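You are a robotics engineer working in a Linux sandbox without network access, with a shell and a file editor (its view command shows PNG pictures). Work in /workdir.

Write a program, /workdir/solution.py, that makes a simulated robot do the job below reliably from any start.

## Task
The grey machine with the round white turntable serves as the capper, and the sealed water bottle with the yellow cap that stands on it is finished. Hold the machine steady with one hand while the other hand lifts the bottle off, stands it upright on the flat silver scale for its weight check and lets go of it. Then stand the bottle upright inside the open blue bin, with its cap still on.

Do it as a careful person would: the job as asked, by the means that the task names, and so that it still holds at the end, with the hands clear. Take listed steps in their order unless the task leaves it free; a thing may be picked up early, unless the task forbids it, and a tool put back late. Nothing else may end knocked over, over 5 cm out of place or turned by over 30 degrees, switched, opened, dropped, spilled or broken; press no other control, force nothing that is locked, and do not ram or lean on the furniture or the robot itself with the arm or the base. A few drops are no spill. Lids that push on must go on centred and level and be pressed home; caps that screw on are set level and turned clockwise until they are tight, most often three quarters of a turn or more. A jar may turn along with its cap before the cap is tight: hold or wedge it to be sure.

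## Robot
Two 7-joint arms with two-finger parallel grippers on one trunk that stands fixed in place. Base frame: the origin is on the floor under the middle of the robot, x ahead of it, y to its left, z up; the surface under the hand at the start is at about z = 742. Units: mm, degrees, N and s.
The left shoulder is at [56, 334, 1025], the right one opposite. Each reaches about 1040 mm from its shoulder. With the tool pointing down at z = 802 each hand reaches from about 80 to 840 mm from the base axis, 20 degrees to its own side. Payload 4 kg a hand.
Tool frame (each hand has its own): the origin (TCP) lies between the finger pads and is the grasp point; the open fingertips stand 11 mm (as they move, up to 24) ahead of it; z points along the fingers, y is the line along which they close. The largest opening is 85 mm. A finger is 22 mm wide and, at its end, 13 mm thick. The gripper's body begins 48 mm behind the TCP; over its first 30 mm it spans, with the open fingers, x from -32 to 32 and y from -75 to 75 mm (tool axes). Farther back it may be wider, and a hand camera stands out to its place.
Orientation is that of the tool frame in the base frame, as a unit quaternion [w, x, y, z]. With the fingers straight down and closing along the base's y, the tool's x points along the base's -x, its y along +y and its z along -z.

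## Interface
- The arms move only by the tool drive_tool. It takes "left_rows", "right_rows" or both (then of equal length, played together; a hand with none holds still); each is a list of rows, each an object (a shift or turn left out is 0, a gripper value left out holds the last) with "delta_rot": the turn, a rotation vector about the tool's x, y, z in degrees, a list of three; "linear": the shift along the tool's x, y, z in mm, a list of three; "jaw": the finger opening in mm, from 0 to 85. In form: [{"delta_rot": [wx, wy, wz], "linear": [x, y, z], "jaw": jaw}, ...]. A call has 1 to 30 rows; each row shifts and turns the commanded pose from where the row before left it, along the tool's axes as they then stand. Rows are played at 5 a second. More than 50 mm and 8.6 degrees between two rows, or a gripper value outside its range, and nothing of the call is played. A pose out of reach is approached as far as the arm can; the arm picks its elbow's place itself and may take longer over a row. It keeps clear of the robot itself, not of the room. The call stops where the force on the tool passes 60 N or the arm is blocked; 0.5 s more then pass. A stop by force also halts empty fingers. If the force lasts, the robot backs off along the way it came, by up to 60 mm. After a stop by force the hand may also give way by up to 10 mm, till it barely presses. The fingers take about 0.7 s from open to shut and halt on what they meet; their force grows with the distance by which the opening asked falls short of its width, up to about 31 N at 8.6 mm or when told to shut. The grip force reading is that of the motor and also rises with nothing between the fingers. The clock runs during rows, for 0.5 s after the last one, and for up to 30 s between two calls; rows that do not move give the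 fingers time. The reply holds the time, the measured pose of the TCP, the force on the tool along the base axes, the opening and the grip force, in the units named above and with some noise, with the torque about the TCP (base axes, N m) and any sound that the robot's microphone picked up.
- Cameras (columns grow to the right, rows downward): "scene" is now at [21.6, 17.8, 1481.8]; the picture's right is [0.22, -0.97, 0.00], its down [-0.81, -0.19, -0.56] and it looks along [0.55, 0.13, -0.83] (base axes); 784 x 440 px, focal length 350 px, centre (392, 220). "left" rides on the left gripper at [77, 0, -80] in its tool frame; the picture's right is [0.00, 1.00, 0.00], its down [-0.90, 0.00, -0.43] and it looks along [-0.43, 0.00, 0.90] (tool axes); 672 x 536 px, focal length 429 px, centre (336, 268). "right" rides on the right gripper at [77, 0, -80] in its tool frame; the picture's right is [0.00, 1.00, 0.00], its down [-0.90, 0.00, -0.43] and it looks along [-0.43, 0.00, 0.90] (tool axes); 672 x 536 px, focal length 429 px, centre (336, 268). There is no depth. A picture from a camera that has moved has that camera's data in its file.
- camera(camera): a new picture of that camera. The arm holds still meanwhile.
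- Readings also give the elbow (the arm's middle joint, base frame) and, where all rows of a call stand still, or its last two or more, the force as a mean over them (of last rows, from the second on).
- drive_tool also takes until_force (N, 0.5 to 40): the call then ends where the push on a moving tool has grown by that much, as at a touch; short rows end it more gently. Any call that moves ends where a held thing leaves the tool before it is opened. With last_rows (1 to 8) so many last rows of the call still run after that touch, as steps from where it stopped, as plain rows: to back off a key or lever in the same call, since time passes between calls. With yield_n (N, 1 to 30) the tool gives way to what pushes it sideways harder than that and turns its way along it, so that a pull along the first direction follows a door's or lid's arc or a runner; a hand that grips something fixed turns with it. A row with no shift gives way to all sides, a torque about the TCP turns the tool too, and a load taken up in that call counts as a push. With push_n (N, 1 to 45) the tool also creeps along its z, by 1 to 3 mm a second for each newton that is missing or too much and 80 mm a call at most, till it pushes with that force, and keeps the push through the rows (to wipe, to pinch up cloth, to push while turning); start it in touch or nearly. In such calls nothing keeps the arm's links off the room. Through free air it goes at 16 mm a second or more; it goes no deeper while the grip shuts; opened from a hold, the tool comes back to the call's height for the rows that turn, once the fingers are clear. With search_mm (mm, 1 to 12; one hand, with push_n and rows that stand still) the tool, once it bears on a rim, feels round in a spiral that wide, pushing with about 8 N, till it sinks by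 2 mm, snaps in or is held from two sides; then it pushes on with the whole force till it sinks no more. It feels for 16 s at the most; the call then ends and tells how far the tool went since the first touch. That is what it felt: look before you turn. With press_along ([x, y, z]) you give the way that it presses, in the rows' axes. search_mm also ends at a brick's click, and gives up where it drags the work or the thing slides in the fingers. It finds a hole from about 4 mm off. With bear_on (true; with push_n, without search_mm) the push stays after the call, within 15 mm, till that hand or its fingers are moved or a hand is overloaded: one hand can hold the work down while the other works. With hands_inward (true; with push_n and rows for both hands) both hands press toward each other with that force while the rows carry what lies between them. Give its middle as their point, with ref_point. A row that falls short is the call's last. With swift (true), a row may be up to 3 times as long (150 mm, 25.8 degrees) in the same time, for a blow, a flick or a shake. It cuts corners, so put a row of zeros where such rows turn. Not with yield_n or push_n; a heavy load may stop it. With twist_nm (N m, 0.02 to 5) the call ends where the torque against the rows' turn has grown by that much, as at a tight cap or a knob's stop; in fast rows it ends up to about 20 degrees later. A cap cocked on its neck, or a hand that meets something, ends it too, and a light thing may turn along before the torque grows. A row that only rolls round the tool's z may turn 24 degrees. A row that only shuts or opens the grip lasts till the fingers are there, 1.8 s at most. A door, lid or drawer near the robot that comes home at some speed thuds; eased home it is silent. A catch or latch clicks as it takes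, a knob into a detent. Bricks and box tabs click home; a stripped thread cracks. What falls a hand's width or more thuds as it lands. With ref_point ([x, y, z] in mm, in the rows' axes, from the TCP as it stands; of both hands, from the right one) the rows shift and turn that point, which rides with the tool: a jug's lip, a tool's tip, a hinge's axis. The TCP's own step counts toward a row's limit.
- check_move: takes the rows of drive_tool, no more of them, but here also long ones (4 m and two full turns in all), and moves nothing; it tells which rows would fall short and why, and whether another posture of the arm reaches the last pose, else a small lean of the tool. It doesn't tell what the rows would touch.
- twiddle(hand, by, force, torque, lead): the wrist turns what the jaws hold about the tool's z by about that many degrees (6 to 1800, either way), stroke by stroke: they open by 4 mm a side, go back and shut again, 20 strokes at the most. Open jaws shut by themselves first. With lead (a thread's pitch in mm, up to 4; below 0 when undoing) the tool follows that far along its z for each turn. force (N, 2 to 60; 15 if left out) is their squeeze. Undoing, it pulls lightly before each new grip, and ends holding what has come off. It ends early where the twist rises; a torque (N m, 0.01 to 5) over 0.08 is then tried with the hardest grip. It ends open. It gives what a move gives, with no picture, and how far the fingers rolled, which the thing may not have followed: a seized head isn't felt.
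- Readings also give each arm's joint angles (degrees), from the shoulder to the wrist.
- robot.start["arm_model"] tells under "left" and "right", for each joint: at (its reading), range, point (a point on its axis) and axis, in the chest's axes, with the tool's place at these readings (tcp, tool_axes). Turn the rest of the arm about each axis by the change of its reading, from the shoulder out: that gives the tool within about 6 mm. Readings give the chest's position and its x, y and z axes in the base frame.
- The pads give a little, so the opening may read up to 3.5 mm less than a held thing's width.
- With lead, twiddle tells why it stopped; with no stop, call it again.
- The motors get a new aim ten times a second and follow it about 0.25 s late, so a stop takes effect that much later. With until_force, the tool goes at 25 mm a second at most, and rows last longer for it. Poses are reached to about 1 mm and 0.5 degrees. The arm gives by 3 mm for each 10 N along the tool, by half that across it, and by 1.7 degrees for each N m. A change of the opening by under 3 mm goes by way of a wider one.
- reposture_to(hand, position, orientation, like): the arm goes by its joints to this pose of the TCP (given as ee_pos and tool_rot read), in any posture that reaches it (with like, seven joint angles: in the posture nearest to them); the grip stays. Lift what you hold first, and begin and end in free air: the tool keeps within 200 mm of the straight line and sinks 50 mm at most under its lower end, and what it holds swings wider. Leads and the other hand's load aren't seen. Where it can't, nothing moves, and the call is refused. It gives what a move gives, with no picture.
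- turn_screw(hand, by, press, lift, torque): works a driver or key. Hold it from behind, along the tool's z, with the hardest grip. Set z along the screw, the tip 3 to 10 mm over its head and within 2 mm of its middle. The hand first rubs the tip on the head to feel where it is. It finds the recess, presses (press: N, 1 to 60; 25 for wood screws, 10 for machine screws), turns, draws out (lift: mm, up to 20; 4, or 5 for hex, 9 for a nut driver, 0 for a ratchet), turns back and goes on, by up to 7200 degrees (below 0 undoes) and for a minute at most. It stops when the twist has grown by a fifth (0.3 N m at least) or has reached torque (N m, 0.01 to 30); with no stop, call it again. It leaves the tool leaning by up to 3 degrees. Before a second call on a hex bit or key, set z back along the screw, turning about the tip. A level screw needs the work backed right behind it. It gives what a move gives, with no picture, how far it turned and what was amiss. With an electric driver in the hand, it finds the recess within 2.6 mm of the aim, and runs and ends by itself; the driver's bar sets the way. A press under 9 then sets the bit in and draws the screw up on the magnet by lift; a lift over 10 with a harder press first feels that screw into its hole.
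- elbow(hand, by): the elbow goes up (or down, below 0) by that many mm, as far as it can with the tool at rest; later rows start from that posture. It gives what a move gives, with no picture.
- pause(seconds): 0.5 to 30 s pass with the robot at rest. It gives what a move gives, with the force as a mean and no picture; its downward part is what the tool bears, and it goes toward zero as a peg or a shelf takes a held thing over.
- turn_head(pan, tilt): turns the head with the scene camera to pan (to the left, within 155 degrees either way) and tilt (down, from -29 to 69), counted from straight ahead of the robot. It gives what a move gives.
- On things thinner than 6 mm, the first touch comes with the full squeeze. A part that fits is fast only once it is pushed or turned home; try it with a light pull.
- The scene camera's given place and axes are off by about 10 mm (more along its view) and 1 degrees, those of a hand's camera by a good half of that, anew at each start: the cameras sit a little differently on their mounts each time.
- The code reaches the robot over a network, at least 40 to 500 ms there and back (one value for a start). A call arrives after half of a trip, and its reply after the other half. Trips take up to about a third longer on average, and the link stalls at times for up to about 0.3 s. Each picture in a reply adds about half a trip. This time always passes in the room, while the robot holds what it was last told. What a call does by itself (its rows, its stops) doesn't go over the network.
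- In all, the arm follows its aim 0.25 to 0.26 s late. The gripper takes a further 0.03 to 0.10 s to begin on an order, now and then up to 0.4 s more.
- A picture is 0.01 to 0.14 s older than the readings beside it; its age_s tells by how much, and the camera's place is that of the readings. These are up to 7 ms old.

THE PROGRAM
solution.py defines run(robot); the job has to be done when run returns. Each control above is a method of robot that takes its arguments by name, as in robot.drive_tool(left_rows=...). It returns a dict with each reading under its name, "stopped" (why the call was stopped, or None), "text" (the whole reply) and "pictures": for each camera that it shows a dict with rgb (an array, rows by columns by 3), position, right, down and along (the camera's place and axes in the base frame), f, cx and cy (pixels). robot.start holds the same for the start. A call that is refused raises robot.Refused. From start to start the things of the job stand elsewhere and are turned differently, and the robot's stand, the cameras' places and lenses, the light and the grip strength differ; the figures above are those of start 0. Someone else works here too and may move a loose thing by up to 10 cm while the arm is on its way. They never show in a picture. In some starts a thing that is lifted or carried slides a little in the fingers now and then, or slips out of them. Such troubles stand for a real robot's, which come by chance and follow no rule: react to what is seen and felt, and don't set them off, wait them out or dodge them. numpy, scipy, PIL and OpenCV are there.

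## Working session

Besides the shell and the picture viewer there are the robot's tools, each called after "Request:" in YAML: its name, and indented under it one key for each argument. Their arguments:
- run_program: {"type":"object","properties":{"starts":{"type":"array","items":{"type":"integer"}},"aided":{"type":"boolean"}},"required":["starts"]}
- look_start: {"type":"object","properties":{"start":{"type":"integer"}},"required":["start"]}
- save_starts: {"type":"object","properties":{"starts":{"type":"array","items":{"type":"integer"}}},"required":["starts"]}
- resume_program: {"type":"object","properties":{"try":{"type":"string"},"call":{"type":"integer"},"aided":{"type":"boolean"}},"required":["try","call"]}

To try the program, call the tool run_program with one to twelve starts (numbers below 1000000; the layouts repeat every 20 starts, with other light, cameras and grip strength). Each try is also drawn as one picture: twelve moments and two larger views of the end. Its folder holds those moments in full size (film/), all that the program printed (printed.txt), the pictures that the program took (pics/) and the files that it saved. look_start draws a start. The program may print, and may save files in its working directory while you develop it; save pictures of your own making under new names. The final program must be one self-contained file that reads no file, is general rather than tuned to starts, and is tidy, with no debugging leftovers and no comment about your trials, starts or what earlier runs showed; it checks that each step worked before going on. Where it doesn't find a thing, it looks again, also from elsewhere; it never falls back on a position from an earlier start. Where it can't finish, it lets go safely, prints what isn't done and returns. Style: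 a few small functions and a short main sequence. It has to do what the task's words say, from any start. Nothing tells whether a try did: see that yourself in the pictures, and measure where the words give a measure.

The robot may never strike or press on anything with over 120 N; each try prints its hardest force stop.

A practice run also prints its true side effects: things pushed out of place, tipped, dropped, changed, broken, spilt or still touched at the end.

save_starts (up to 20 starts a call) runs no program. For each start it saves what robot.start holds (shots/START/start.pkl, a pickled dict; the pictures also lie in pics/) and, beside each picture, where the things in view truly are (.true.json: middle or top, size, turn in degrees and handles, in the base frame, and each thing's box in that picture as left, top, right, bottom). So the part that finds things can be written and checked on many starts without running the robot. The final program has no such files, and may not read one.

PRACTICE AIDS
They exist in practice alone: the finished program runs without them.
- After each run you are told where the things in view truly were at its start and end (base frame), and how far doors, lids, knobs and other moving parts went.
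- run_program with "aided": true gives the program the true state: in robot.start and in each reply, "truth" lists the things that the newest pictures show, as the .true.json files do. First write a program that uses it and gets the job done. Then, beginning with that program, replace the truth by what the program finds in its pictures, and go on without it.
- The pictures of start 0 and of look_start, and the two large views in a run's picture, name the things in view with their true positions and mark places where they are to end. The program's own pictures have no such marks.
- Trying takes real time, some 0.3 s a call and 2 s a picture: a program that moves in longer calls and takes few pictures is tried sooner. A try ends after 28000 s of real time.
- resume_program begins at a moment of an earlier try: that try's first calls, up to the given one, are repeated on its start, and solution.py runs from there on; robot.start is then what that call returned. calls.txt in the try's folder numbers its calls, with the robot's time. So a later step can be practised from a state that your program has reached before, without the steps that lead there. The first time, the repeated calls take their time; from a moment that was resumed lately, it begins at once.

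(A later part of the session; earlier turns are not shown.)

View /workdir/runs/010_start207/film.png

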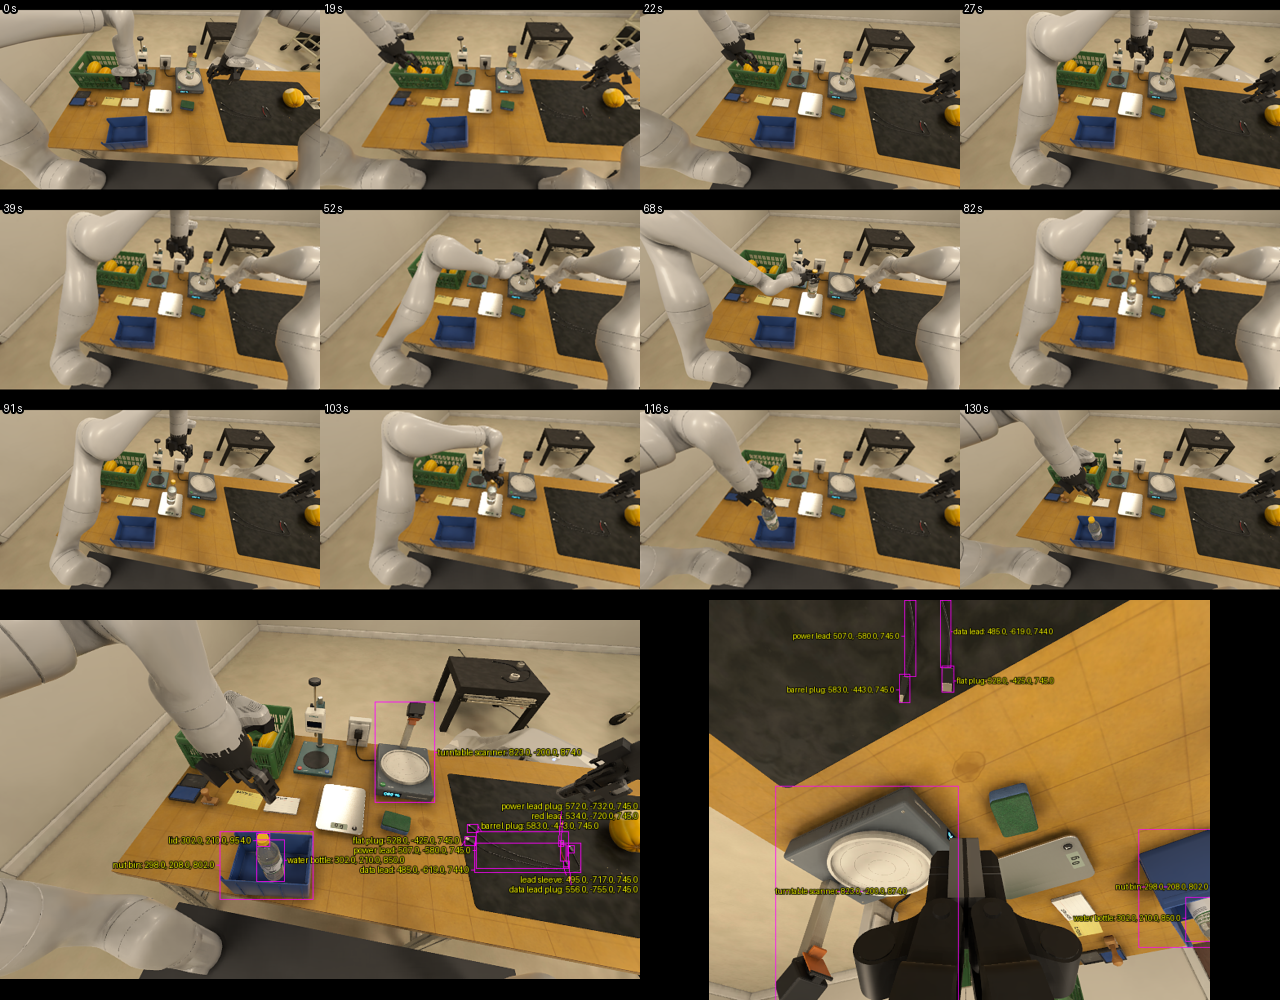

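Request:
run_program:
  starts: [308,309,310,311,312,313,314,315]

```text
start 308: the program ran to its end; ended at 110 s after 67 calls; force stops 0; side effects: none; picture: runs/011_start308/film.png
truly, at the start (base frame, mm): turntable scanner middle [873.0, -100.0, 874.0], turned 180.0 degrees; water bottle middle [860.0, -100.0, 906.0], turned 180.0 degrees; bench scale pan top [653.0, 130.0, 758.0], turned -90.0 degrees; parts bin top [388.0, 234.0, 744.0], turned 150.0 degrees; nut bin middle [388.0, 234.0, 802.0], turned 150.0 degrees; bench scale tare button middle [549.0, 75.0, 759.0], slid to -0.0 (shut 0.0, open 2.0); bench sponge middle [600.0, -70.0, 756.0]; pad of test slips middle [615.0, 360.0, 744.0], turned -88.0 degrees; bench scale middle [635.0, 130.0, 749.0], turned -90.0 degrees
truly, at the end (base frame, mm): turntable scanner middle [873.0, -100.0, 874.0], turned 180.0 degrees; water bottle middle [395.0, 239.0, 850.0], turned -170.0 degrees; bench scale pan top [653.0, 130.0, 758.0], turned -90.0 degrees; parts bin top [388.0, 234.0, 744.0], turned 150.0 degrees; lid middle [395.0, 239.0, 954.0], turned -170.0 degrees; data lead middle [536.0, -519.0, 744.0]; power lead middle [557.0, -480.0, 745.0]; nut bin middle [388.0, 234.0, 802.0], turned 150.0 degrees; red lead middle [584.0, -620.0, 745.0]; flat plug middle [578.0, -325.0, 745.0], turned -124.0 degrees; barrel plug middle [633.0, -343.0, 745.0], turned -138.0 degrees; data lead plug middle [606.0, -655.0, 745.0], turned -179.0 degrees; bench scale tare button middle [549.0, 75.0, 759.0], slid to -0.0 (shut 0.0, open 2.0); bench scale middle [635.0, 130.0, 749.0], turned -90.0 degrees; pad of test slips middle [615.0, 360.0, 744.0], turned -88.0 degrees
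truly, parts that move: bench scale tare button slides from 0 (shut) to 2 (open) mm: -0 at the start, -0 to -0 on the way, -0 at the end; gauge plunger slides from 0 (shut) to 85 (open) mm: -0 at the start, -0 to -0 on the way, -0 at the end; scanner run key slides from 0 (shut) to 2 (open) mm: -0 at the start, -0 to -0 on the way, -0 at the end; scanner platter turns from 0 (shut) to 360 (open) degrees: -0 at the start, -0 to -0 on the way, 0 at the end; lens flap turns from 0 (shut) to 120 (open) degrees: 0 at the start, 0 to 0.5 on the way, 0.5 at the end; gauge zero key slides from 0 (shut) to 2 (open) mm: -0 at the start, -0 to -0 on the way, -0 at the end; gauge power key slides from 0 (shut) to 2 (open) mm: -0 at the start, -0 to -0 on the way, -0 at the end
Done: the bottle was weighed and stands in the bin.

start 309: the program ran to its end; ended at 112 s after 65 calls; force stops 0; side effects: none; picture: runs/011_start309/film.png
truly, at the start (base frame, mm): turntable scanner middle [873.0, -100.0, 874.0], turned 180.0 degrees; water bottle middle [860.0, -100.0, 906.0], turned 180.0 degrees; bench scale pan top [653.0, 130.0, 758.0], turned -90.0 degrees; parts bin top [383.0, 469.0, 744.0], turned -86.0 degrees; bench scale tare button middle [549.0, 75.0, 759.0], slid to -0.0 (shut 0.0, open 2.0); bench scale middle [635.0, 130.0, 749.0], turned -90.0 degrees; pad of test slips middle [615.0, 360.0, 744.0], turned -88.0 degrees; nut bin middle [383.0, 469.0, 802.0], turned -86.0 degrees; gauge plunger middle [875.0, 275.0, 1063.0], slid to -0.0 (shut 0.0, open 85.0); bench sponge middle [600.0, -70.0, 756.0]; lid middle [860.0, -100.0, 1009.0], turned 180.0 degrees; gauge zero key middle [809.0, 215.0, 761.0], slid to -0.0 (shut 0.0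, open 2.0); batch slip middle [620.0, 510.0, 740.0]; gauge power key middle [809.0, 335.0, 761.0], slid to -0.0 (shut 0.0, open 2.0); scanner run key middle [747.0, -14.0, 791.0], slid to -0.0 (shut 0.0, open 2.0)
truly, at the end (base frame, mm): turntable scanner middle [873.0, -100.0, 874.0], turned 180.0 degrees; water bottle middle [397.0, 471.0, 850.0], turned -132.0 degrees; bench scale pan top [653.0, 130.0, 758.0], turned -90.0 degrees; parts bin top [383.0, 469.0, 744.0], turned -86.0 degrees; lid middle [397.0, 471.0, 954.0], turned -132.0 degrees; data lead middle [536.0, -519.0, 744.0]; power lead middle [557.0, -480.0, 745.0]; nut bin middle [383.0, 469.0, 802.0], turned -86.0 degrees; red lead middle [584.0, -620.0, 745.0]; flat plug middle [578.0, -325.0, 745.0], turned -124.0 degrees; barrel plug middle [633.0, -343.0, 745.0], turned -138.0 degrees; rubber stamp middle [580.0, 640.0, 779.0], turned -90.0 degrees; batch slip middle [620.0, 510.0, 740.0]; pad of test slips middle [615.0, 360.0, 744.0], turned -88.0 degrees
truly, parts that move: bench scale tare button slides from 0 (shut) to 2 (open) mm: -0 at the start, -0 to -0 on the way, -0 at the end; gauge plunger slides from 0 (shut) to 85 (open) mm: -0 at the start, -0 to -0 on the way, -0 at the end; gauge zero key slides from 0 (shut) to 2 (open) mm: -0 at the start, -0 to -0 on the way, -0 at the end; gauge power key slides from 0 (shut) to 2 (open) mm: -0 at the start, -0 to -0 on the way, -0 at the end; scanner run key slides from 0 (shut) to 2 (open) mm: -0 at the start, -0 to -0 on the way, -0 at the end; scanner platter turns from 0 (shut) to 360 (open) degrees: -0 at the start, -0 to -0 on the way, -0 at the end; lens flap turns from 0 (shut) to 120 (open) degrees: 0 at the start, 0 to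 0.5 on the way, 0.5 at the end
Done: the bottle was weighed and stands in the bin.

start 310: the program ran to its end; ended at 105 s after 65 calls; force stops 0; side effects: none; picture: runs/011_start310/film.png
truly, at the start (base frame, mm): turntable scanner middle [823.0, -100.0, 874.0], turned 180.0 degrees; water bottle middle [810.0, -100.0, 906.0], turned 180.0 degrees; bench scale pan top [603.0, 130.0, 758.0], turned -90.0 degrees; parts bin top [319.0, 96.0, 744.0], turned 53.0 degrees; nut bin middle [319.0, 96.0, 802.0], turned 53.0 degrees; bench scale tare button middle [499.0, 75.0, 759.0], slid to -0.0 (shut 0.0, open 2.0); bench scale middle [585.0, 130.0, 749.0], turned -90.0 degrees; bench sponge middle [550.0, -70.0, 756.0]; pad of test slips middle [565.0, 360.0, 744.0], turned -88.0 degrees; scanner run key middle [697.0, -14.0, 791.0], slid to -0.0 (shut 0.0, open 2.0); flat plug middle [528.0, -325.0, 745.0], turned -124.0 degrees; lid middle [810.0, -100.0, 1009.0], turned 180.0 degrees; barrel plug middle [583.0, -343.0, 745.0], turned -138.0 degrees; gauge zero key middle [759.0, 215.0, 761.0], slid to -0.0 (shut 0.0, open 2.0)
truly, at the end (base frame, mm): turntable scanner middle [823.0, -100.0, 874.0], turned 180.0 degrees; water bottle middle [322.0, 106.0, 850.0], turned 147.0 degrees; bench scale pan top [603.0, 130.0, 758.0], turned -90.0 degrees; lid middle [322.0, 106.0, 954.0], turned 147.0 degrees; power lead middle [507.0, -480.0, 745.0]; data lead middle [486.0, -519.0, 744.0]; nut bin middle [319.0, 96.0, 802.0], turned 53.0 degrees; red lead middle [534.0, -620.0, 745.0]; flat plug middle [528.0, -325.0, 745.0], turned -124.0 degrees; barrel plug middle [583.0, -343.0, 745.0], turned -138.0 degrees; data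 lead plug middle [556.0, -655.0, 745.0], turned -179.0 degrees; bench scale tare button middle [499.0, 75.0, 759.0], slid to -0.0 (shut 0.0, open 2.0)
truly, parts that move: bench scale tare button slides from 0 (shut) to 2 (open) mm: -0 at the start, -0 to -0 on the way, -0 at the end; scanner run key slides from 0 (shut) to 2 (open) mm: -0 at the start, -0 to -0 on the way, -0 at the end; gauge zero key slides from 0 (shut) to 2 (open) mm: -0 at the start, -0 to -0 on the way, -0 at the end; gauge plunger slides from 0 (shut) to 85 (open) mm: -0 at the start, -0 to -0 on the way, -0 at the end; scanner platter turns from 0 (shut) to 360 (open) degrees: -0 at the start, -0 to -0 on the way, -0 at the end; lens flap turns from 0 (shut) to 120 (open) degrees: 0 at the start, 0 to 0.5 on the way, 0.5 at the end; gauge power key slides from 0 (shut) to 2 (open) mm: -0 at the start, -0 to -0 on the way, -0 at the end
Done: the bottle was weighed and stands in the bin.

start 311: the program ran to its end; ended at 111 s after 65 calls; force stops 0; side effects: none; picture: runs/011_start311/film.png
truly, at the start (base frame, mm): turntable scanner middle [823.0, -100.0, 874.0], turned 180.0 degrees; water bottle middle [810.0, -100.0, 906.0], turned 180.0 degrees; bench scale pan top [603.0, 130.0, 758.0], turned -90.0 degrees; parts bin top [355.0, 319.0, 744.0], turned -8.0 degrees; nut bin middle [355.0, 319.0, 802.0], turned -8.0 degrees; bench sponge middle [550.0, -70.0, 756.0]; pad of test slips middle [565.0, 360.0, 744.0], turned -88.0 degrees; bench scale middle [585.0, 130.0, 749.0], turned -90.0 degrees; bench scale tare button middle [499.0, 75.0, 759.0], slid to -0.0 (shut 0.0, open 2.0); gauge plunger middle [825.0, 275.0, 1063.0], slid to -0.0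 (shut 0.0, open 85.0); flat plug middle [528.0, -325.0, 745.0], turned -124.0 degrees; lid middle [810.0, -100.0, 1009.0], turned 180.0 degrees; scanner run key middle [697.0, -14.0, 791.0], slid to -0.0 (shut 0.0, open 2.0); barrel plug middle [583.0, -343.0, 745.0], turned -138.0 degrees; gauge zero key middle [759.0, 215.0, 761.0], slid to -0.0 (shut 0.0, open 2.0); batch slip middle [570.0, 510.0, 740.0]
truly, at the end (base frame, mm): turntable scanner middle [823.0, -100.0, 874.0], turned 180.0 degrees; water bottle middle [346.0, 316.0, 850.0], turned -173.0 degrees; bench scale pan top [603.0, 130.0, 758.0], turned -90.0 degrees; lid middle [346.0, 316.0, 954.0], turned -173.0 degrees; power lead middle [507.0, -480.0, 745.0]; data lead middle [486.0, -519.0, 744.0]; nut bin middle [355.0, 319.0, 802.0], turned -8.0 degrees; lead sleeve middle [495.0, -617.0, 745.0], turned -177.0 degrees; red lead middle [534.0, -620.0, 745.0]; flat plug middle [528.0, -325.0, 745.0], turned -124.0 degrees; barrel plug middle [583.0, -343.0, 745.0], turned -138.0 degrees; power lead plug middle [572.0, -632.0, 745.0], turned 157.0 degrees; data lead plug middle [556.0, -655.0, 745.0], turned -179.0 degrees; pad of test slips middle [565.0, 360.0, 744.0], turned -88.0 degrees
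truly, parts that move: bench scale tare button slides from 0 (shut) to 2 (open) mm: -0 at the start, -0 to -0 on the way, -0 at the end; gauge plunger slides from 0 (shut) to 85 (open) mm: -0 at the start, -0 to -0 on the way, -0 at the end; scanner run key slides from 0 (shut) to 2 (open) mm: -0 at the start, -0 to -0 on the way, -0 at the end; gauge zero key slides from 0 (shut) to 2 (open) mm: -0 at the start, -0 to -0 on the way, -0 at the end; scanner platter turns from 0 (shut) to 360 (open) degrees: -0 at the start, -0 to -0 on the way, 0 at the end; lens flap turns from 0 (shut) to 120 (open) degrees: 0 at the start, 0 to 0.5 on the way, 0.5 at the end; gauge power key slides from 0 (shut) to 2 (open) mm: -0 at the start, -0 to -0 on the way, -0 at the end
Done: the bottle was weighed and stands in the bin.

start 312: the program ran to its end; ended at 111 s after 65 calls; force stops 0; side effects: none; picture: runs/011_start312/film.png
truly, at the start (base frame, mm): turntable scanner middle [873.0, -150.0, 874.0], turned 180.0 degrees; water bottle middle [860.0, -150.0, 906.0], turned 180.0 degrees; bench scale pan top [653.0, 80.0, 758.0], turned -90.0 degrees; parts bin top [394.0, 75.0, 744.0], turned 155.0 degrees; nut bin middle [394.0, 75.0, 802.0], turned 155.0 degrees; bench sponge middle [600.0, -120.0, 756.0]; bench scale tare button middle [549.0, 25.0, 759.0], slid to -0.0 (shut 0.0, open 2.0); flat plug middle [578.0, -375.0, 745.0], turned -124.0 degrees; lid middle [860.0, -150.0, 1009.0], turned 180.0 degrees; bench scale middle [635.0, 80.0, 749.0], turned -90.0 degrees; barrel plug middle [633.0, -393.0, 745.0], turned -138.0 degrees; scanner run key middle [747.0, -64.0, 791.0], slid to -0.0 (shut 0.0, open 2.0); pad of test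 slips middle [615.0, 310.0, 744.0], turned -88.0 degrees; power lead middle [557.0, -530.0, 745.0]
truly, at the end (base frame, mm): turntable scanner middle [873.0, -150.0, 874.0], turned 180.0 degrees; water bottle middle [393.0, 79.0, 850.0], turned 174.0 degrees; bench scale pan top [653.0, 80.0, 758.0], turned -90.0 degrees; lid middle [393.0, 79.0, 954.0], turned 174.0 degrees; power lead middle [557.0, -530.0, 745.0]; nut bin middle [394.0, 75.0, 802.0], turned 155.0 degrees; data lead middle [535.0, -569.0, 744.0]; flat plug middle [578.0, -375.0, 745.0], turned -124.0 degrees; barrel plug middle [633.0, -393.0, 745.0], turned -138.0 degrees; bench scale tare button middle [549.0, 25.0, 759.0], slid to -0.0 (shut 0.0, open 2.0); red lead middle [584.0, -670.0, 745.0]; data lead plug middle [606.0, -705.0, 745.0], turned -179.0 degrees; bench scale middle [635.0, 80.0, 749.0], turned -90.0 degrees
truly, parts that move: bench scale tare button slides from 0 (shut) to 2 (open) mm: -0 at the start, -0 to -0 on the way, -0 at the end; scanner run key slides from 0 (shut) to 2 (open) mm: -0 at the start, -0 to -0 on the way, -0 at the end; gauge plunger slides from 0 (shut) to 85 (open) mm: -0 at the start, -0 to -0 on the way, -0 at the end; gauge zero key slides from 0 (shut) to 2 (open) mm: -0 at the start, -0 to -0 on the way, -0 at the end; scanner platter turns from 0 (shut) to 360 (open) degrees: -0 at the start, -0 to -0 on the way, 0 at the end; lens flap turns from 0 (shut) to 120 (open) degrees: 0 at the start, 0 to 0.5 on the way, 0.5 at the end; gauge power key slides from 0 (shut) to 2 (open) mm: -0 at the start, -0 to -0 on the way, -0 at the end
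Done: the bottle was weighed and stands in the bin.

start 313: the program ran to its end; ended at 136 s after 65 calls; force stops 0; side effects: none; picture: runs/011_start313/film.png
truly, at the start (base frame, mm): turntable scanner middle [823.0, -150.0, 874.0], turned 180.0 degrees; water bottle middle [810.0, -150.0, 906.0], turned 180.0 degrees; bench scale pan top [603.0, 80.0, 758.0], turned -90.0 degrees; parts bin top [352.0, 387.0, 744.0], turned -156.0 degrees; pad of test slips middle [565.0, 310.0, 744.0], turned -88.0 degrees; nut bin middle [352.0, 387.0, 802.0], turned -156.0 degrees; bench sponge middle [550.0, -120.0, 756.0]; gauge plunger middle [825.0, 225.0, 1063.0], slid to -0.0 (shut 0.0, open 85.0); bench scale middle [585.0, 80.0, 749.0], turned -90.0 degrees; bench scale tare button middle [499.0, 25.0, 759.0], slid to -0.0 (shut 0.0, open 2.0); batch slip middle [570.0, 460.0, 740.0]; lid middle [810.0, -150.0, 1009.0], turned 180.0 degrees; scanner run key middle [697.0, -64.0, 791.0], slid to -0.0 (shut 0.0, open 2.0); gauge power key middle [759.0, 285.0, 761.0], slid to -0.0 (shut 0.0, open 2.0); gauge zero key middle [759.0, 165.0, 761.0], slid to -0.0 (shut 0.0, open 2.0); flat plug middle [528.0, -375.0, 745.0], turned -124.0 degrees
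truly, at the end (base frame, mm): turntable scanner middle [823.0, -150.0, 874.0], turned 180.0 degrees; water bottle middle [344.0, 386.0, 850.0], turned -157.0 degrees; bench scale pan top [603.0, 80.0, 758.0], turned -90.0 degrees; lid middle [344.0, 386.0, 954.0], turned -157.0 degrees; power lead middle [507.0, -530.0, 745.0]; data lead middle [485.0, -569.0, 744.0]; nut bin middle [352.0, 387.0, 802.0], turned -156.0 degrees; flat plug middle [528.0, -375.0, 745.0], turned -124.0 degrees; barrel plug middle [583.0, -393.0, 745.0], turned -138.0 degrees; red lead middle [534.0, -670.0, 745.0]; data lead plug middle [556.0, -705.0, 745.0], turned -179.0 degrees; pad of test slips middle [565.0, 310.0, 744.0], turned -88.0 degrees; batch slip middle [570.0, 460.0, 740.0]; rubber stamp middle [530.0, 590.0, 779.0], turned -90.0 degrees
truly, parts that move: gauge plunger slides from 0 (shut) to 85 (open) mm: -0 at the start, -0 to -0 on the way, -0 at the end; bench scale tare button slides from 0 (shut) to 2 (open) mm: -0 at the start, -0 to -0 on the way, -0 at the end; scanner run key slides from 0 (shut) to 2 (open) mm: -0 at the start, -0 to -0 on the way, -0 at the end; gauge power key slides from 0 (shut) to 2 (open) mm: -0 at the start, -0 to -0 on the way, -0 at the end; gauge zero key slides from 0 (shut) to 2 (open) mm: -0 at the start, -0 to -0 on the way, -0 at the end; scanner platter turns from 0 (shut) to 360 (open) degrees: -0 at the start, -0 to -0 on the way, -0 at the end; lens flap turns from 0 (shut) to 120 (open) degrees: 0 at the start, 0 to 0.6 on the way, 0.6 at the end
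Done: the bottle was weighed and stands in the bin.

start 314: the program ran to its end; ended at 137 s after 65 calls; force stops 0; side effects: none; picture: runs/011_start314/film.png
truly, at the start (base frame, mm): turntable scanner middle [823.0, -200.0, 874.0], turned -180.0 degrees; water bottle middle [810.0, -200.0, 906.0], turned -180.0 degrees; bench scale pan top [603.0, 30.0, 758.0], turned -90.0 degrees; parts bin top [299.0, 288.0, 744.0], turned -160.0 degrees; bench sponge middle [550.0, -170.0, 756.0]; bench scale tare button middle [499.0, -25.0, 759.0], slid to -0.0 (shut 0.0, open 2.0); lid middle [810.0, -200.0, 1009.0], turned 180.0 degrees; nut bin middle [299.0, 288.0, 802.0], turned -160.0 degrees; gauge plunger middle [825.0, 175.0, 1063.0], slid to -0.0 (shut 0.0, open 85.0); scanner run key middle [697.0, -114.0, 791.0], slid to -0.0 (shut 0.0, open 2.0); bench scale middle [585.0, 30.0, 749.0], turned -90.0 degrees; pad of test slips middle [565.0, 260.0, 744.0], turned -88.0 degrees; flat plug middle [529.0, -425.0, 745.0], turned -124.0 degrees
truly, at the end (base frame, mm): turntable scanner middle [823.0, -200.0, 874.0], turned -180.0 degrees; water bottle middle [298.0, 287.0, 850.0], turned -167.0 degrees; bench scale pan top [603.0, 30.0, 758.0], turned -90.0 degrees; lid middle [298.0, 287.0, 954.0], turned -167.0 degrees; flat plug middle [529.0, -425.0, 745.0], turned -124.0 degrees; nut bin middle [299.0, 288.0, 802.0], turned -160.0 degrees; barrel plug middle [583.0, -443.0, 745.0], turned -138.0 degrees; power lead middle [507.0, -580.0, 745.0]; data lead middle [486.0, -619.0, 744.0]; lead sleeve middle [495.0, -717.0, 745.0], turned -177.0 degrees; red lead middle [535.0, -720.0, 745.0]; power lead plug middle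 [573.0, -732.0, 745.0], turned 157.0 degrees; data lead plug middle [556.0, -755.0, 745.0], turned -179.0 degrees
truly, parts that move: bench scale tare button slides from 0 (shut) to 2 (open) mm: -0 at the start, -0 to -0 on the way, -0 at the end; gauge plunger slides from 0 (shut) to 85 (open) mm: -0 at the start, -0 to -0 on the way, -0 at the end; scanner run key slides from 0 (shut) to 2 (open) mm: -0 at the start, -0 to -0 on the way, -0 at the end; gauge zero key slides from 0 (shut) to 2 (open) mm: -0 at the start, -0 to -0 on the way, -0 at the end; scanner platter turns from 0 (shut) to 360 (open) degrees: -0 at the start, -0 to -0 on the way, 0 at the end; lens flap turns from 0 (shut) to 120 (open) degrees: 0 at the start, 0 to 0.6 on the way, 0.6 at the end; gauge power key slides from 0 (shut) to 2 (open) mm: -0 at the start, -0 to -0 on the way, -0 at the end
Done: the bottle was weighed and stands in the bin.

start 315: the program ran to its end; ended at 120 s after 67 calls; force stops 0; side effects: none; picture: runs/011_start315/film.png
truly, at the start (base frame, mm): turntable scanner middle [823.0, -100.0, 874.0], turned 180.0 degrees; water bottle middle [810.0, -100.0, 906.0], turned 180.0 degrees; bench scale pan top [603.0, 130.0, 758.0], turned -90.0 degrees; parts bin top [343.0, 406.0, 744.0], turned 109.0 degrees; bench sponge middle [550.0, -70.0, 756.0]; nut bin middle [343.0, 406.0, 802.0], turned 109.0 degrees; bench scale tare button middle [499.0, 75.0, 759.0], slid to -0.0 (shut 0.0, open 2.0); flat plug middle [528.0, -325.0, 745.0], turned -124.0 degrees; lid middle [810.0, -100.0, 1009.0], turned 180.0 degrees; bench scale middle [585.0, 130.0, 749.0], turned -90.0 degrees; barrel plug middle [583.0, -343.0, 745.0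], turned -138.0 degrees; pad of test slips middle [565.0, 360.0, 744.0], turned -88.0 degrees; scanner run key middle [697.0, -14.0, 791.0], slid to -0.0 (shut 0.0, open 2.0); gauge plunger middle [825.0, 275.0, 1063.0], slid to -0.0 (shut 0.0, open 85.0)
truly, at the end (base frame, mm): turntable scanner middle [823.0, -100.0, 874.0], turned 180.0 degrees; water bottle middle [329.0, 405.0, 850.0], turned -158.0 degrees; bench scale pan top [603.0, 130.0, 758.0], turned -90.0 degrees; lid middle [329.0, 405.0, 954.0], turned -158.0 degrees; power lead middle [507.0, -480.0, 745.0]; data lead middle [486.0, -519.0, 744.0]; nut bin middle [343.0, 406.0, 802.0], turned 109.0 degrees; lead sleeve middle [495.0, -617.0, 745.0], turned -177.0 degrees; red lead middle [534.0, -620.0, 745.0]; flat plug middle [528.0, -325.0, 745.0], turned -124.0 degrees; barrel plug middle [583.0, -343.0, 745.0], turned -138.0 degrees; power lead plug middle [572.0, -632.0, 745.0], turned 157.0 degrees; data lead plug middle [556.0, -655.0, 745.0], turned -179.0 degrees; pad of test slips middle [565.0, 360.0, 744.0], turned -88.0 degrees
truly, parts that move: bench scale tare button slides from 0 (shut) to 2 (open) mm: -0 at the start, -0 to -0 on the way, -0 at the end; scanner run key slides from 0 (shut) to 2 (open) mm: -0 at the start, -0 to -0 on the way, -0 at the end; gauge plunger slides from 0 (shut) to 85 (open) mm: -0 at the start, -0 to -0 on the way, -0 at the end; scanner platter turns from 0 (shut) to 360 (open) degrees: -0 at the start, -0.3 to -0 on the way, -0.2 at the end; lens flap turns from 0 (shut) to 120 (open) degrees: 0 at the start, 0 to 0.5 on the way, 0.5 at the end; gauge zero key slides from 0 (shut) to 2 (open) mm: -0 at the start, -0 to -0 on the way, -0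 at the end; gauge power key slides from 0 (shut) to 2 (open) mm: -0 at the start, -0 to -0 on the way, -0 at the end
Done: the bottle was weighed and stands in the bin.
```

```bash
cd /workdir && cat > dev/rep.py <<'E'
import sys,pickle,glob,numpy as np
for f in sorted(glob.glob(sys.argv[1]+'/log.pkl')):
    L=pickle.load(open(f,'rb')); o=[]
    for i,(n,k,r) in enumerate(L):
        if n=='drive_tool' and 'until_force' in k and 'left_rows' in k:
            o.append(f"down z={r['left_ee_pos'][2]:.1f} op={r['left_opening']:.1f} F={np.round(r['left_force'],0)}")
        if n=='drive_tool' and k.get('left_rows')==[{'jaw':0}]: o.append(f"grip z={r['left_ee_pos'][2]:.1f} op={r['left_opening']:.1f}")
    el=np.array([r['left_elbow'] for n,k,r in L]); 
    print(f.split('/')[-2],len(L),' | '.join(o),'elbow minz',np.round(el[el[:,2].argmin()]))
E
python3 dev/rep.py 'runs/01[01]_*'; cat runs/011_start308/out.txt | cut -c1-110 | grep -v see_cap; cat runs/011_start315/out.txt | cut -c1-110 | grep  locate
```

```text
010_start200 65 grip z=1001.2 op=31.1 | down z=960.1 op=31.1 F=[ 0. -1. -4.] | grip z=959.7 op=30.8 | down z=945.8 op=30.8 F=[ 1.  0. -3.] elbow minz [ 449.  473. 1096.]
010_start202 65 grip z=1001.2 op=31.0 | down z=959.9 op=31.0 F=[-0.  0. -4.] | grip z=958.7 op=31.0 | down z=944.9 op=31.0 F=[ 0. -0. -3.] elbow minz [ 468.  413. 1091.]
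010_start204 65 grip z=1001.1 op=31.2 | down z=959.7 op=31.2 F=[ 0. -0. -4.] | grip z=959.7 op=30.4 | down z=945.7 op=30.4 F=[ 0.  0. -3.] elbow minz [ 474.  362. 1099.]
010_start205 65 grip z=999.7 op=30.9 | down z=958.2 op=30.9 F=[-1.  0. -4.] | grip z=959.4 op=30.7 | down z=945.4 op=30.7 F=[ 0.  0. -3.] elbow minz [ 467.  410. 1104.]
010_start207 65 grip z=998.5 op=30.6 | down z=957.4 op=30.6 F=[-0. -1. -3.] | grip z=957.5 op=31.0 | down z=944.6 op=30.6 F=[-0.  0. -4.] elbow minz [ 473.  371. 1102.]
010_start43 65 grip z=1000.0 op=30.9 | down z=958.8 op=30.8 F=[-1.  0. -2.] | grip z=958.8 op=31.0 | down z=945.1 op=31.0 F=[-1. -0. -3.] elbow minz [ 444.  468. 1120.]
011_start308 67 grip z=999.5 op=30.1 | down z=958.3 op=30.4 F=[ 1.  0. -4.] | grip z=960.9 op=30.4 | down z=946.9 op=30.4 F=[-0.  0. -3.] elbow minz [ 463.  424. 1113.]
011_start309 65 grip z=1000.5 op=31.0 | down z=959.4 op=30.3 F=[ 0.  0. -2.] | grip z=959.5 op=30.4 | down z=945.5 op=30.4 F=[ 0.  1. -3.] elbow minz [ 461.  431. 1087.]
011_start310 65 grip z=1000.2 op=30.9 | down z=959.0 op=30.9 F=[-0.  0. -2.] | grip z=959.1 op=30.6 | down z=945.4 op=30.6 F=[-1.  0. -2.] elbow minz [ 445.  474. 1117.]
011_start311 65 grip z=1001.4 op=30.8 | down z=960.1 op=30.8 F=[-1.  0. -1.] | grip z=960.2 op=30.8 | down z=946.3 op=30.8 F=[-0. -1. -1.] elbow minz [ 447.  470. 1116.]
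011_start312 65 grip z=1001.3 op=30.7 | down z=959.7 op=30.7 F=[ 0.  1. -1.] | grip z=960.2 op=30.8 | down z=946.5 op=30.8 F=[ 1. -0. -2.] elbow minz [ 470.  379. 1106.]
011_start313 65 grip z=1001.9 op=30.6 | down z=960.7 op=30.6 F=[ 0. -0. -4.] | grip z=959.0 op=30.8 | down z=945.3 op=30.8 F=[-0. -1. -2.] elbow minz [ 463.  421. 1100.]
011_start314 65 grip z=1000.1 op=31.3 | down z=958.8 op=31.3 F=[ 0. -1. -4.] | grip z=959.8 op=30.5 | down z=945.9 op=30.5 F=[-1. -0. -3.] elbow minz [ 472.  367. 1099.]
011_start315 67 grip z=1000.0 op=31.0 | down z=958.6 op=31.0 F=[-0. -0. -4.] | grip z=959.2 op=30.6 | down z=945.3 op=30.6 F=[-0.  0. -3.] elbow minz [ 445.  478. 1116.]
20.2 #4 locate('machine', 'scene') -> True (([ 878., -104.]), (0)) true None None
20.2 #5 locate('scale', 'scene') -> True (([650., 128.]), (0)) true None None
20.2 #6 locate('bin', 'scene') -> True (([394., 236.]), (63)) true None None
24.3 #8 locate('scale', 'left') -> True (([642., 140.]), (0)) true None None
24.3 #9 locate('scale', 'scene') -> True (([650., 128.]), (0)) true None None
29.4 #12 locate('machine', 'right') -> True (([866., -96.]), (0)) true None None
38.6 #17 find_bottle() -> None cap [ 870.  -97. 1016.] true None tcp [ 709.2   -7.7 1128.1]
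43.4 #21 sight_cap((-27.900504974586635), 17) -> [7.7 4.4 0. ] cap [ 860.3 -101.4 1016. ] true None tcp [ 793.
49.1 #26 force('right',) -> 9.9 
50.6 #27 force() -> 0.2 
55.8 #30 force() -> -3.9 
55.8 #30 pick_bottle() -> 17 
59.1 #32 locate('scale', 'scene') -> True (([642., 140.]), (0)) true None None
59.1 #32 carry_over('scale', 17) -> None cap [ 660.  140. 1038.] true None tcp [ 658.5  140.2 1039.7]
66.3 #35 set_down(758.0,) -> True cap [658.5 140.2 975. ] true None tcp [ 602.4  158.3 1006.7]
70.2 #37 find_bottle() -> None cap [666.5 152.2 975. ] true None tcp [ 685.3  132.  1130.5]
70.2 #38 locate('scale', 'left') -> True (([642., 140.]), (0)) true None None
77.8 #42 locate('bin', 'scene') -> True (([386., 252.]), (60)) true None None
79.1 #44 find_bottle() -> None cap [665.5 151.2 975. ] true None tcp [ 693.6  145.3 1129.5]
83.6 #48 sight_cap((-16.694932000844563), 78) -> [5.4 6.6 0. ] cap [661.1 142.6 975. ] true None tcp [ 647.   
88.3 #53 force() -> 0.5 
92.7 #56 force() -> -4.5 
92.7 #56 pick_bottle() -> 78 
97.3 #59 locate('bin', 'left') -> True (([394., 240.]), (60)) true None None
98.6 #61 locate('bin', 'left') -> True (([394., 236.]), (60)) true None None
98.6 #61 carry_over('bin', 78) -> None cap [ 394.  240. 1091.] true None tcp [ 393.8  239.8 1091. ]
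108.5 #64 set_down(744.0,) -> True cap [393.8 239.8 961. ] true None tcp [ 382.   241.6 1036.6]
109.7 #66 find_bottle() -> None cap [398.8 247.8 961. ] true None tcp [ 421.6  232.2 1128.9]
109.7 #67 locate('bin', 'left') -> True (([390., 240.]), (60)) true None None
20.9 #4 locate('machine', 'scene') -> True (([ 810., -112.]), (0)) true None None
20.9 #5 locate('scale', 'scene') -> True (([582., 120.]), (0)) true None None
20.9 #6 locate('bin', 'scene') -> True (([342., 396.]), (21)) true None None
24.6 #8 locate('scale', 'left') -> True (([582., 136.]), (0)) true None None
24.6 #9 locate('scale', 'scene') -> True (([582., 120.]), (0)) true None None
30.8 #12 locate('machine', 'right') -> True (([ 822., -104.]), (0)) true None None
61.8 #32 locate('scale', 'scene') -> True (([582., 136.]), (0)) true None None
74.2 #38 locate('scale', 'left') -> True (([582., 136.]), (0)) true None None
82.8 #42 locate('bin', 'scene') -> True (([338., 416.]), (21)) true None None
105.7 #59 locate('bin', 'left') -> True (([330., 404.]), (21)) true None None
107.1 #61 locate('bin', 'left') -> True (([334., 404.]), (21)) true None None
119.0 #67 locate('bin', 'left') -> True (([338., 408.]), (18)) true None None
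```

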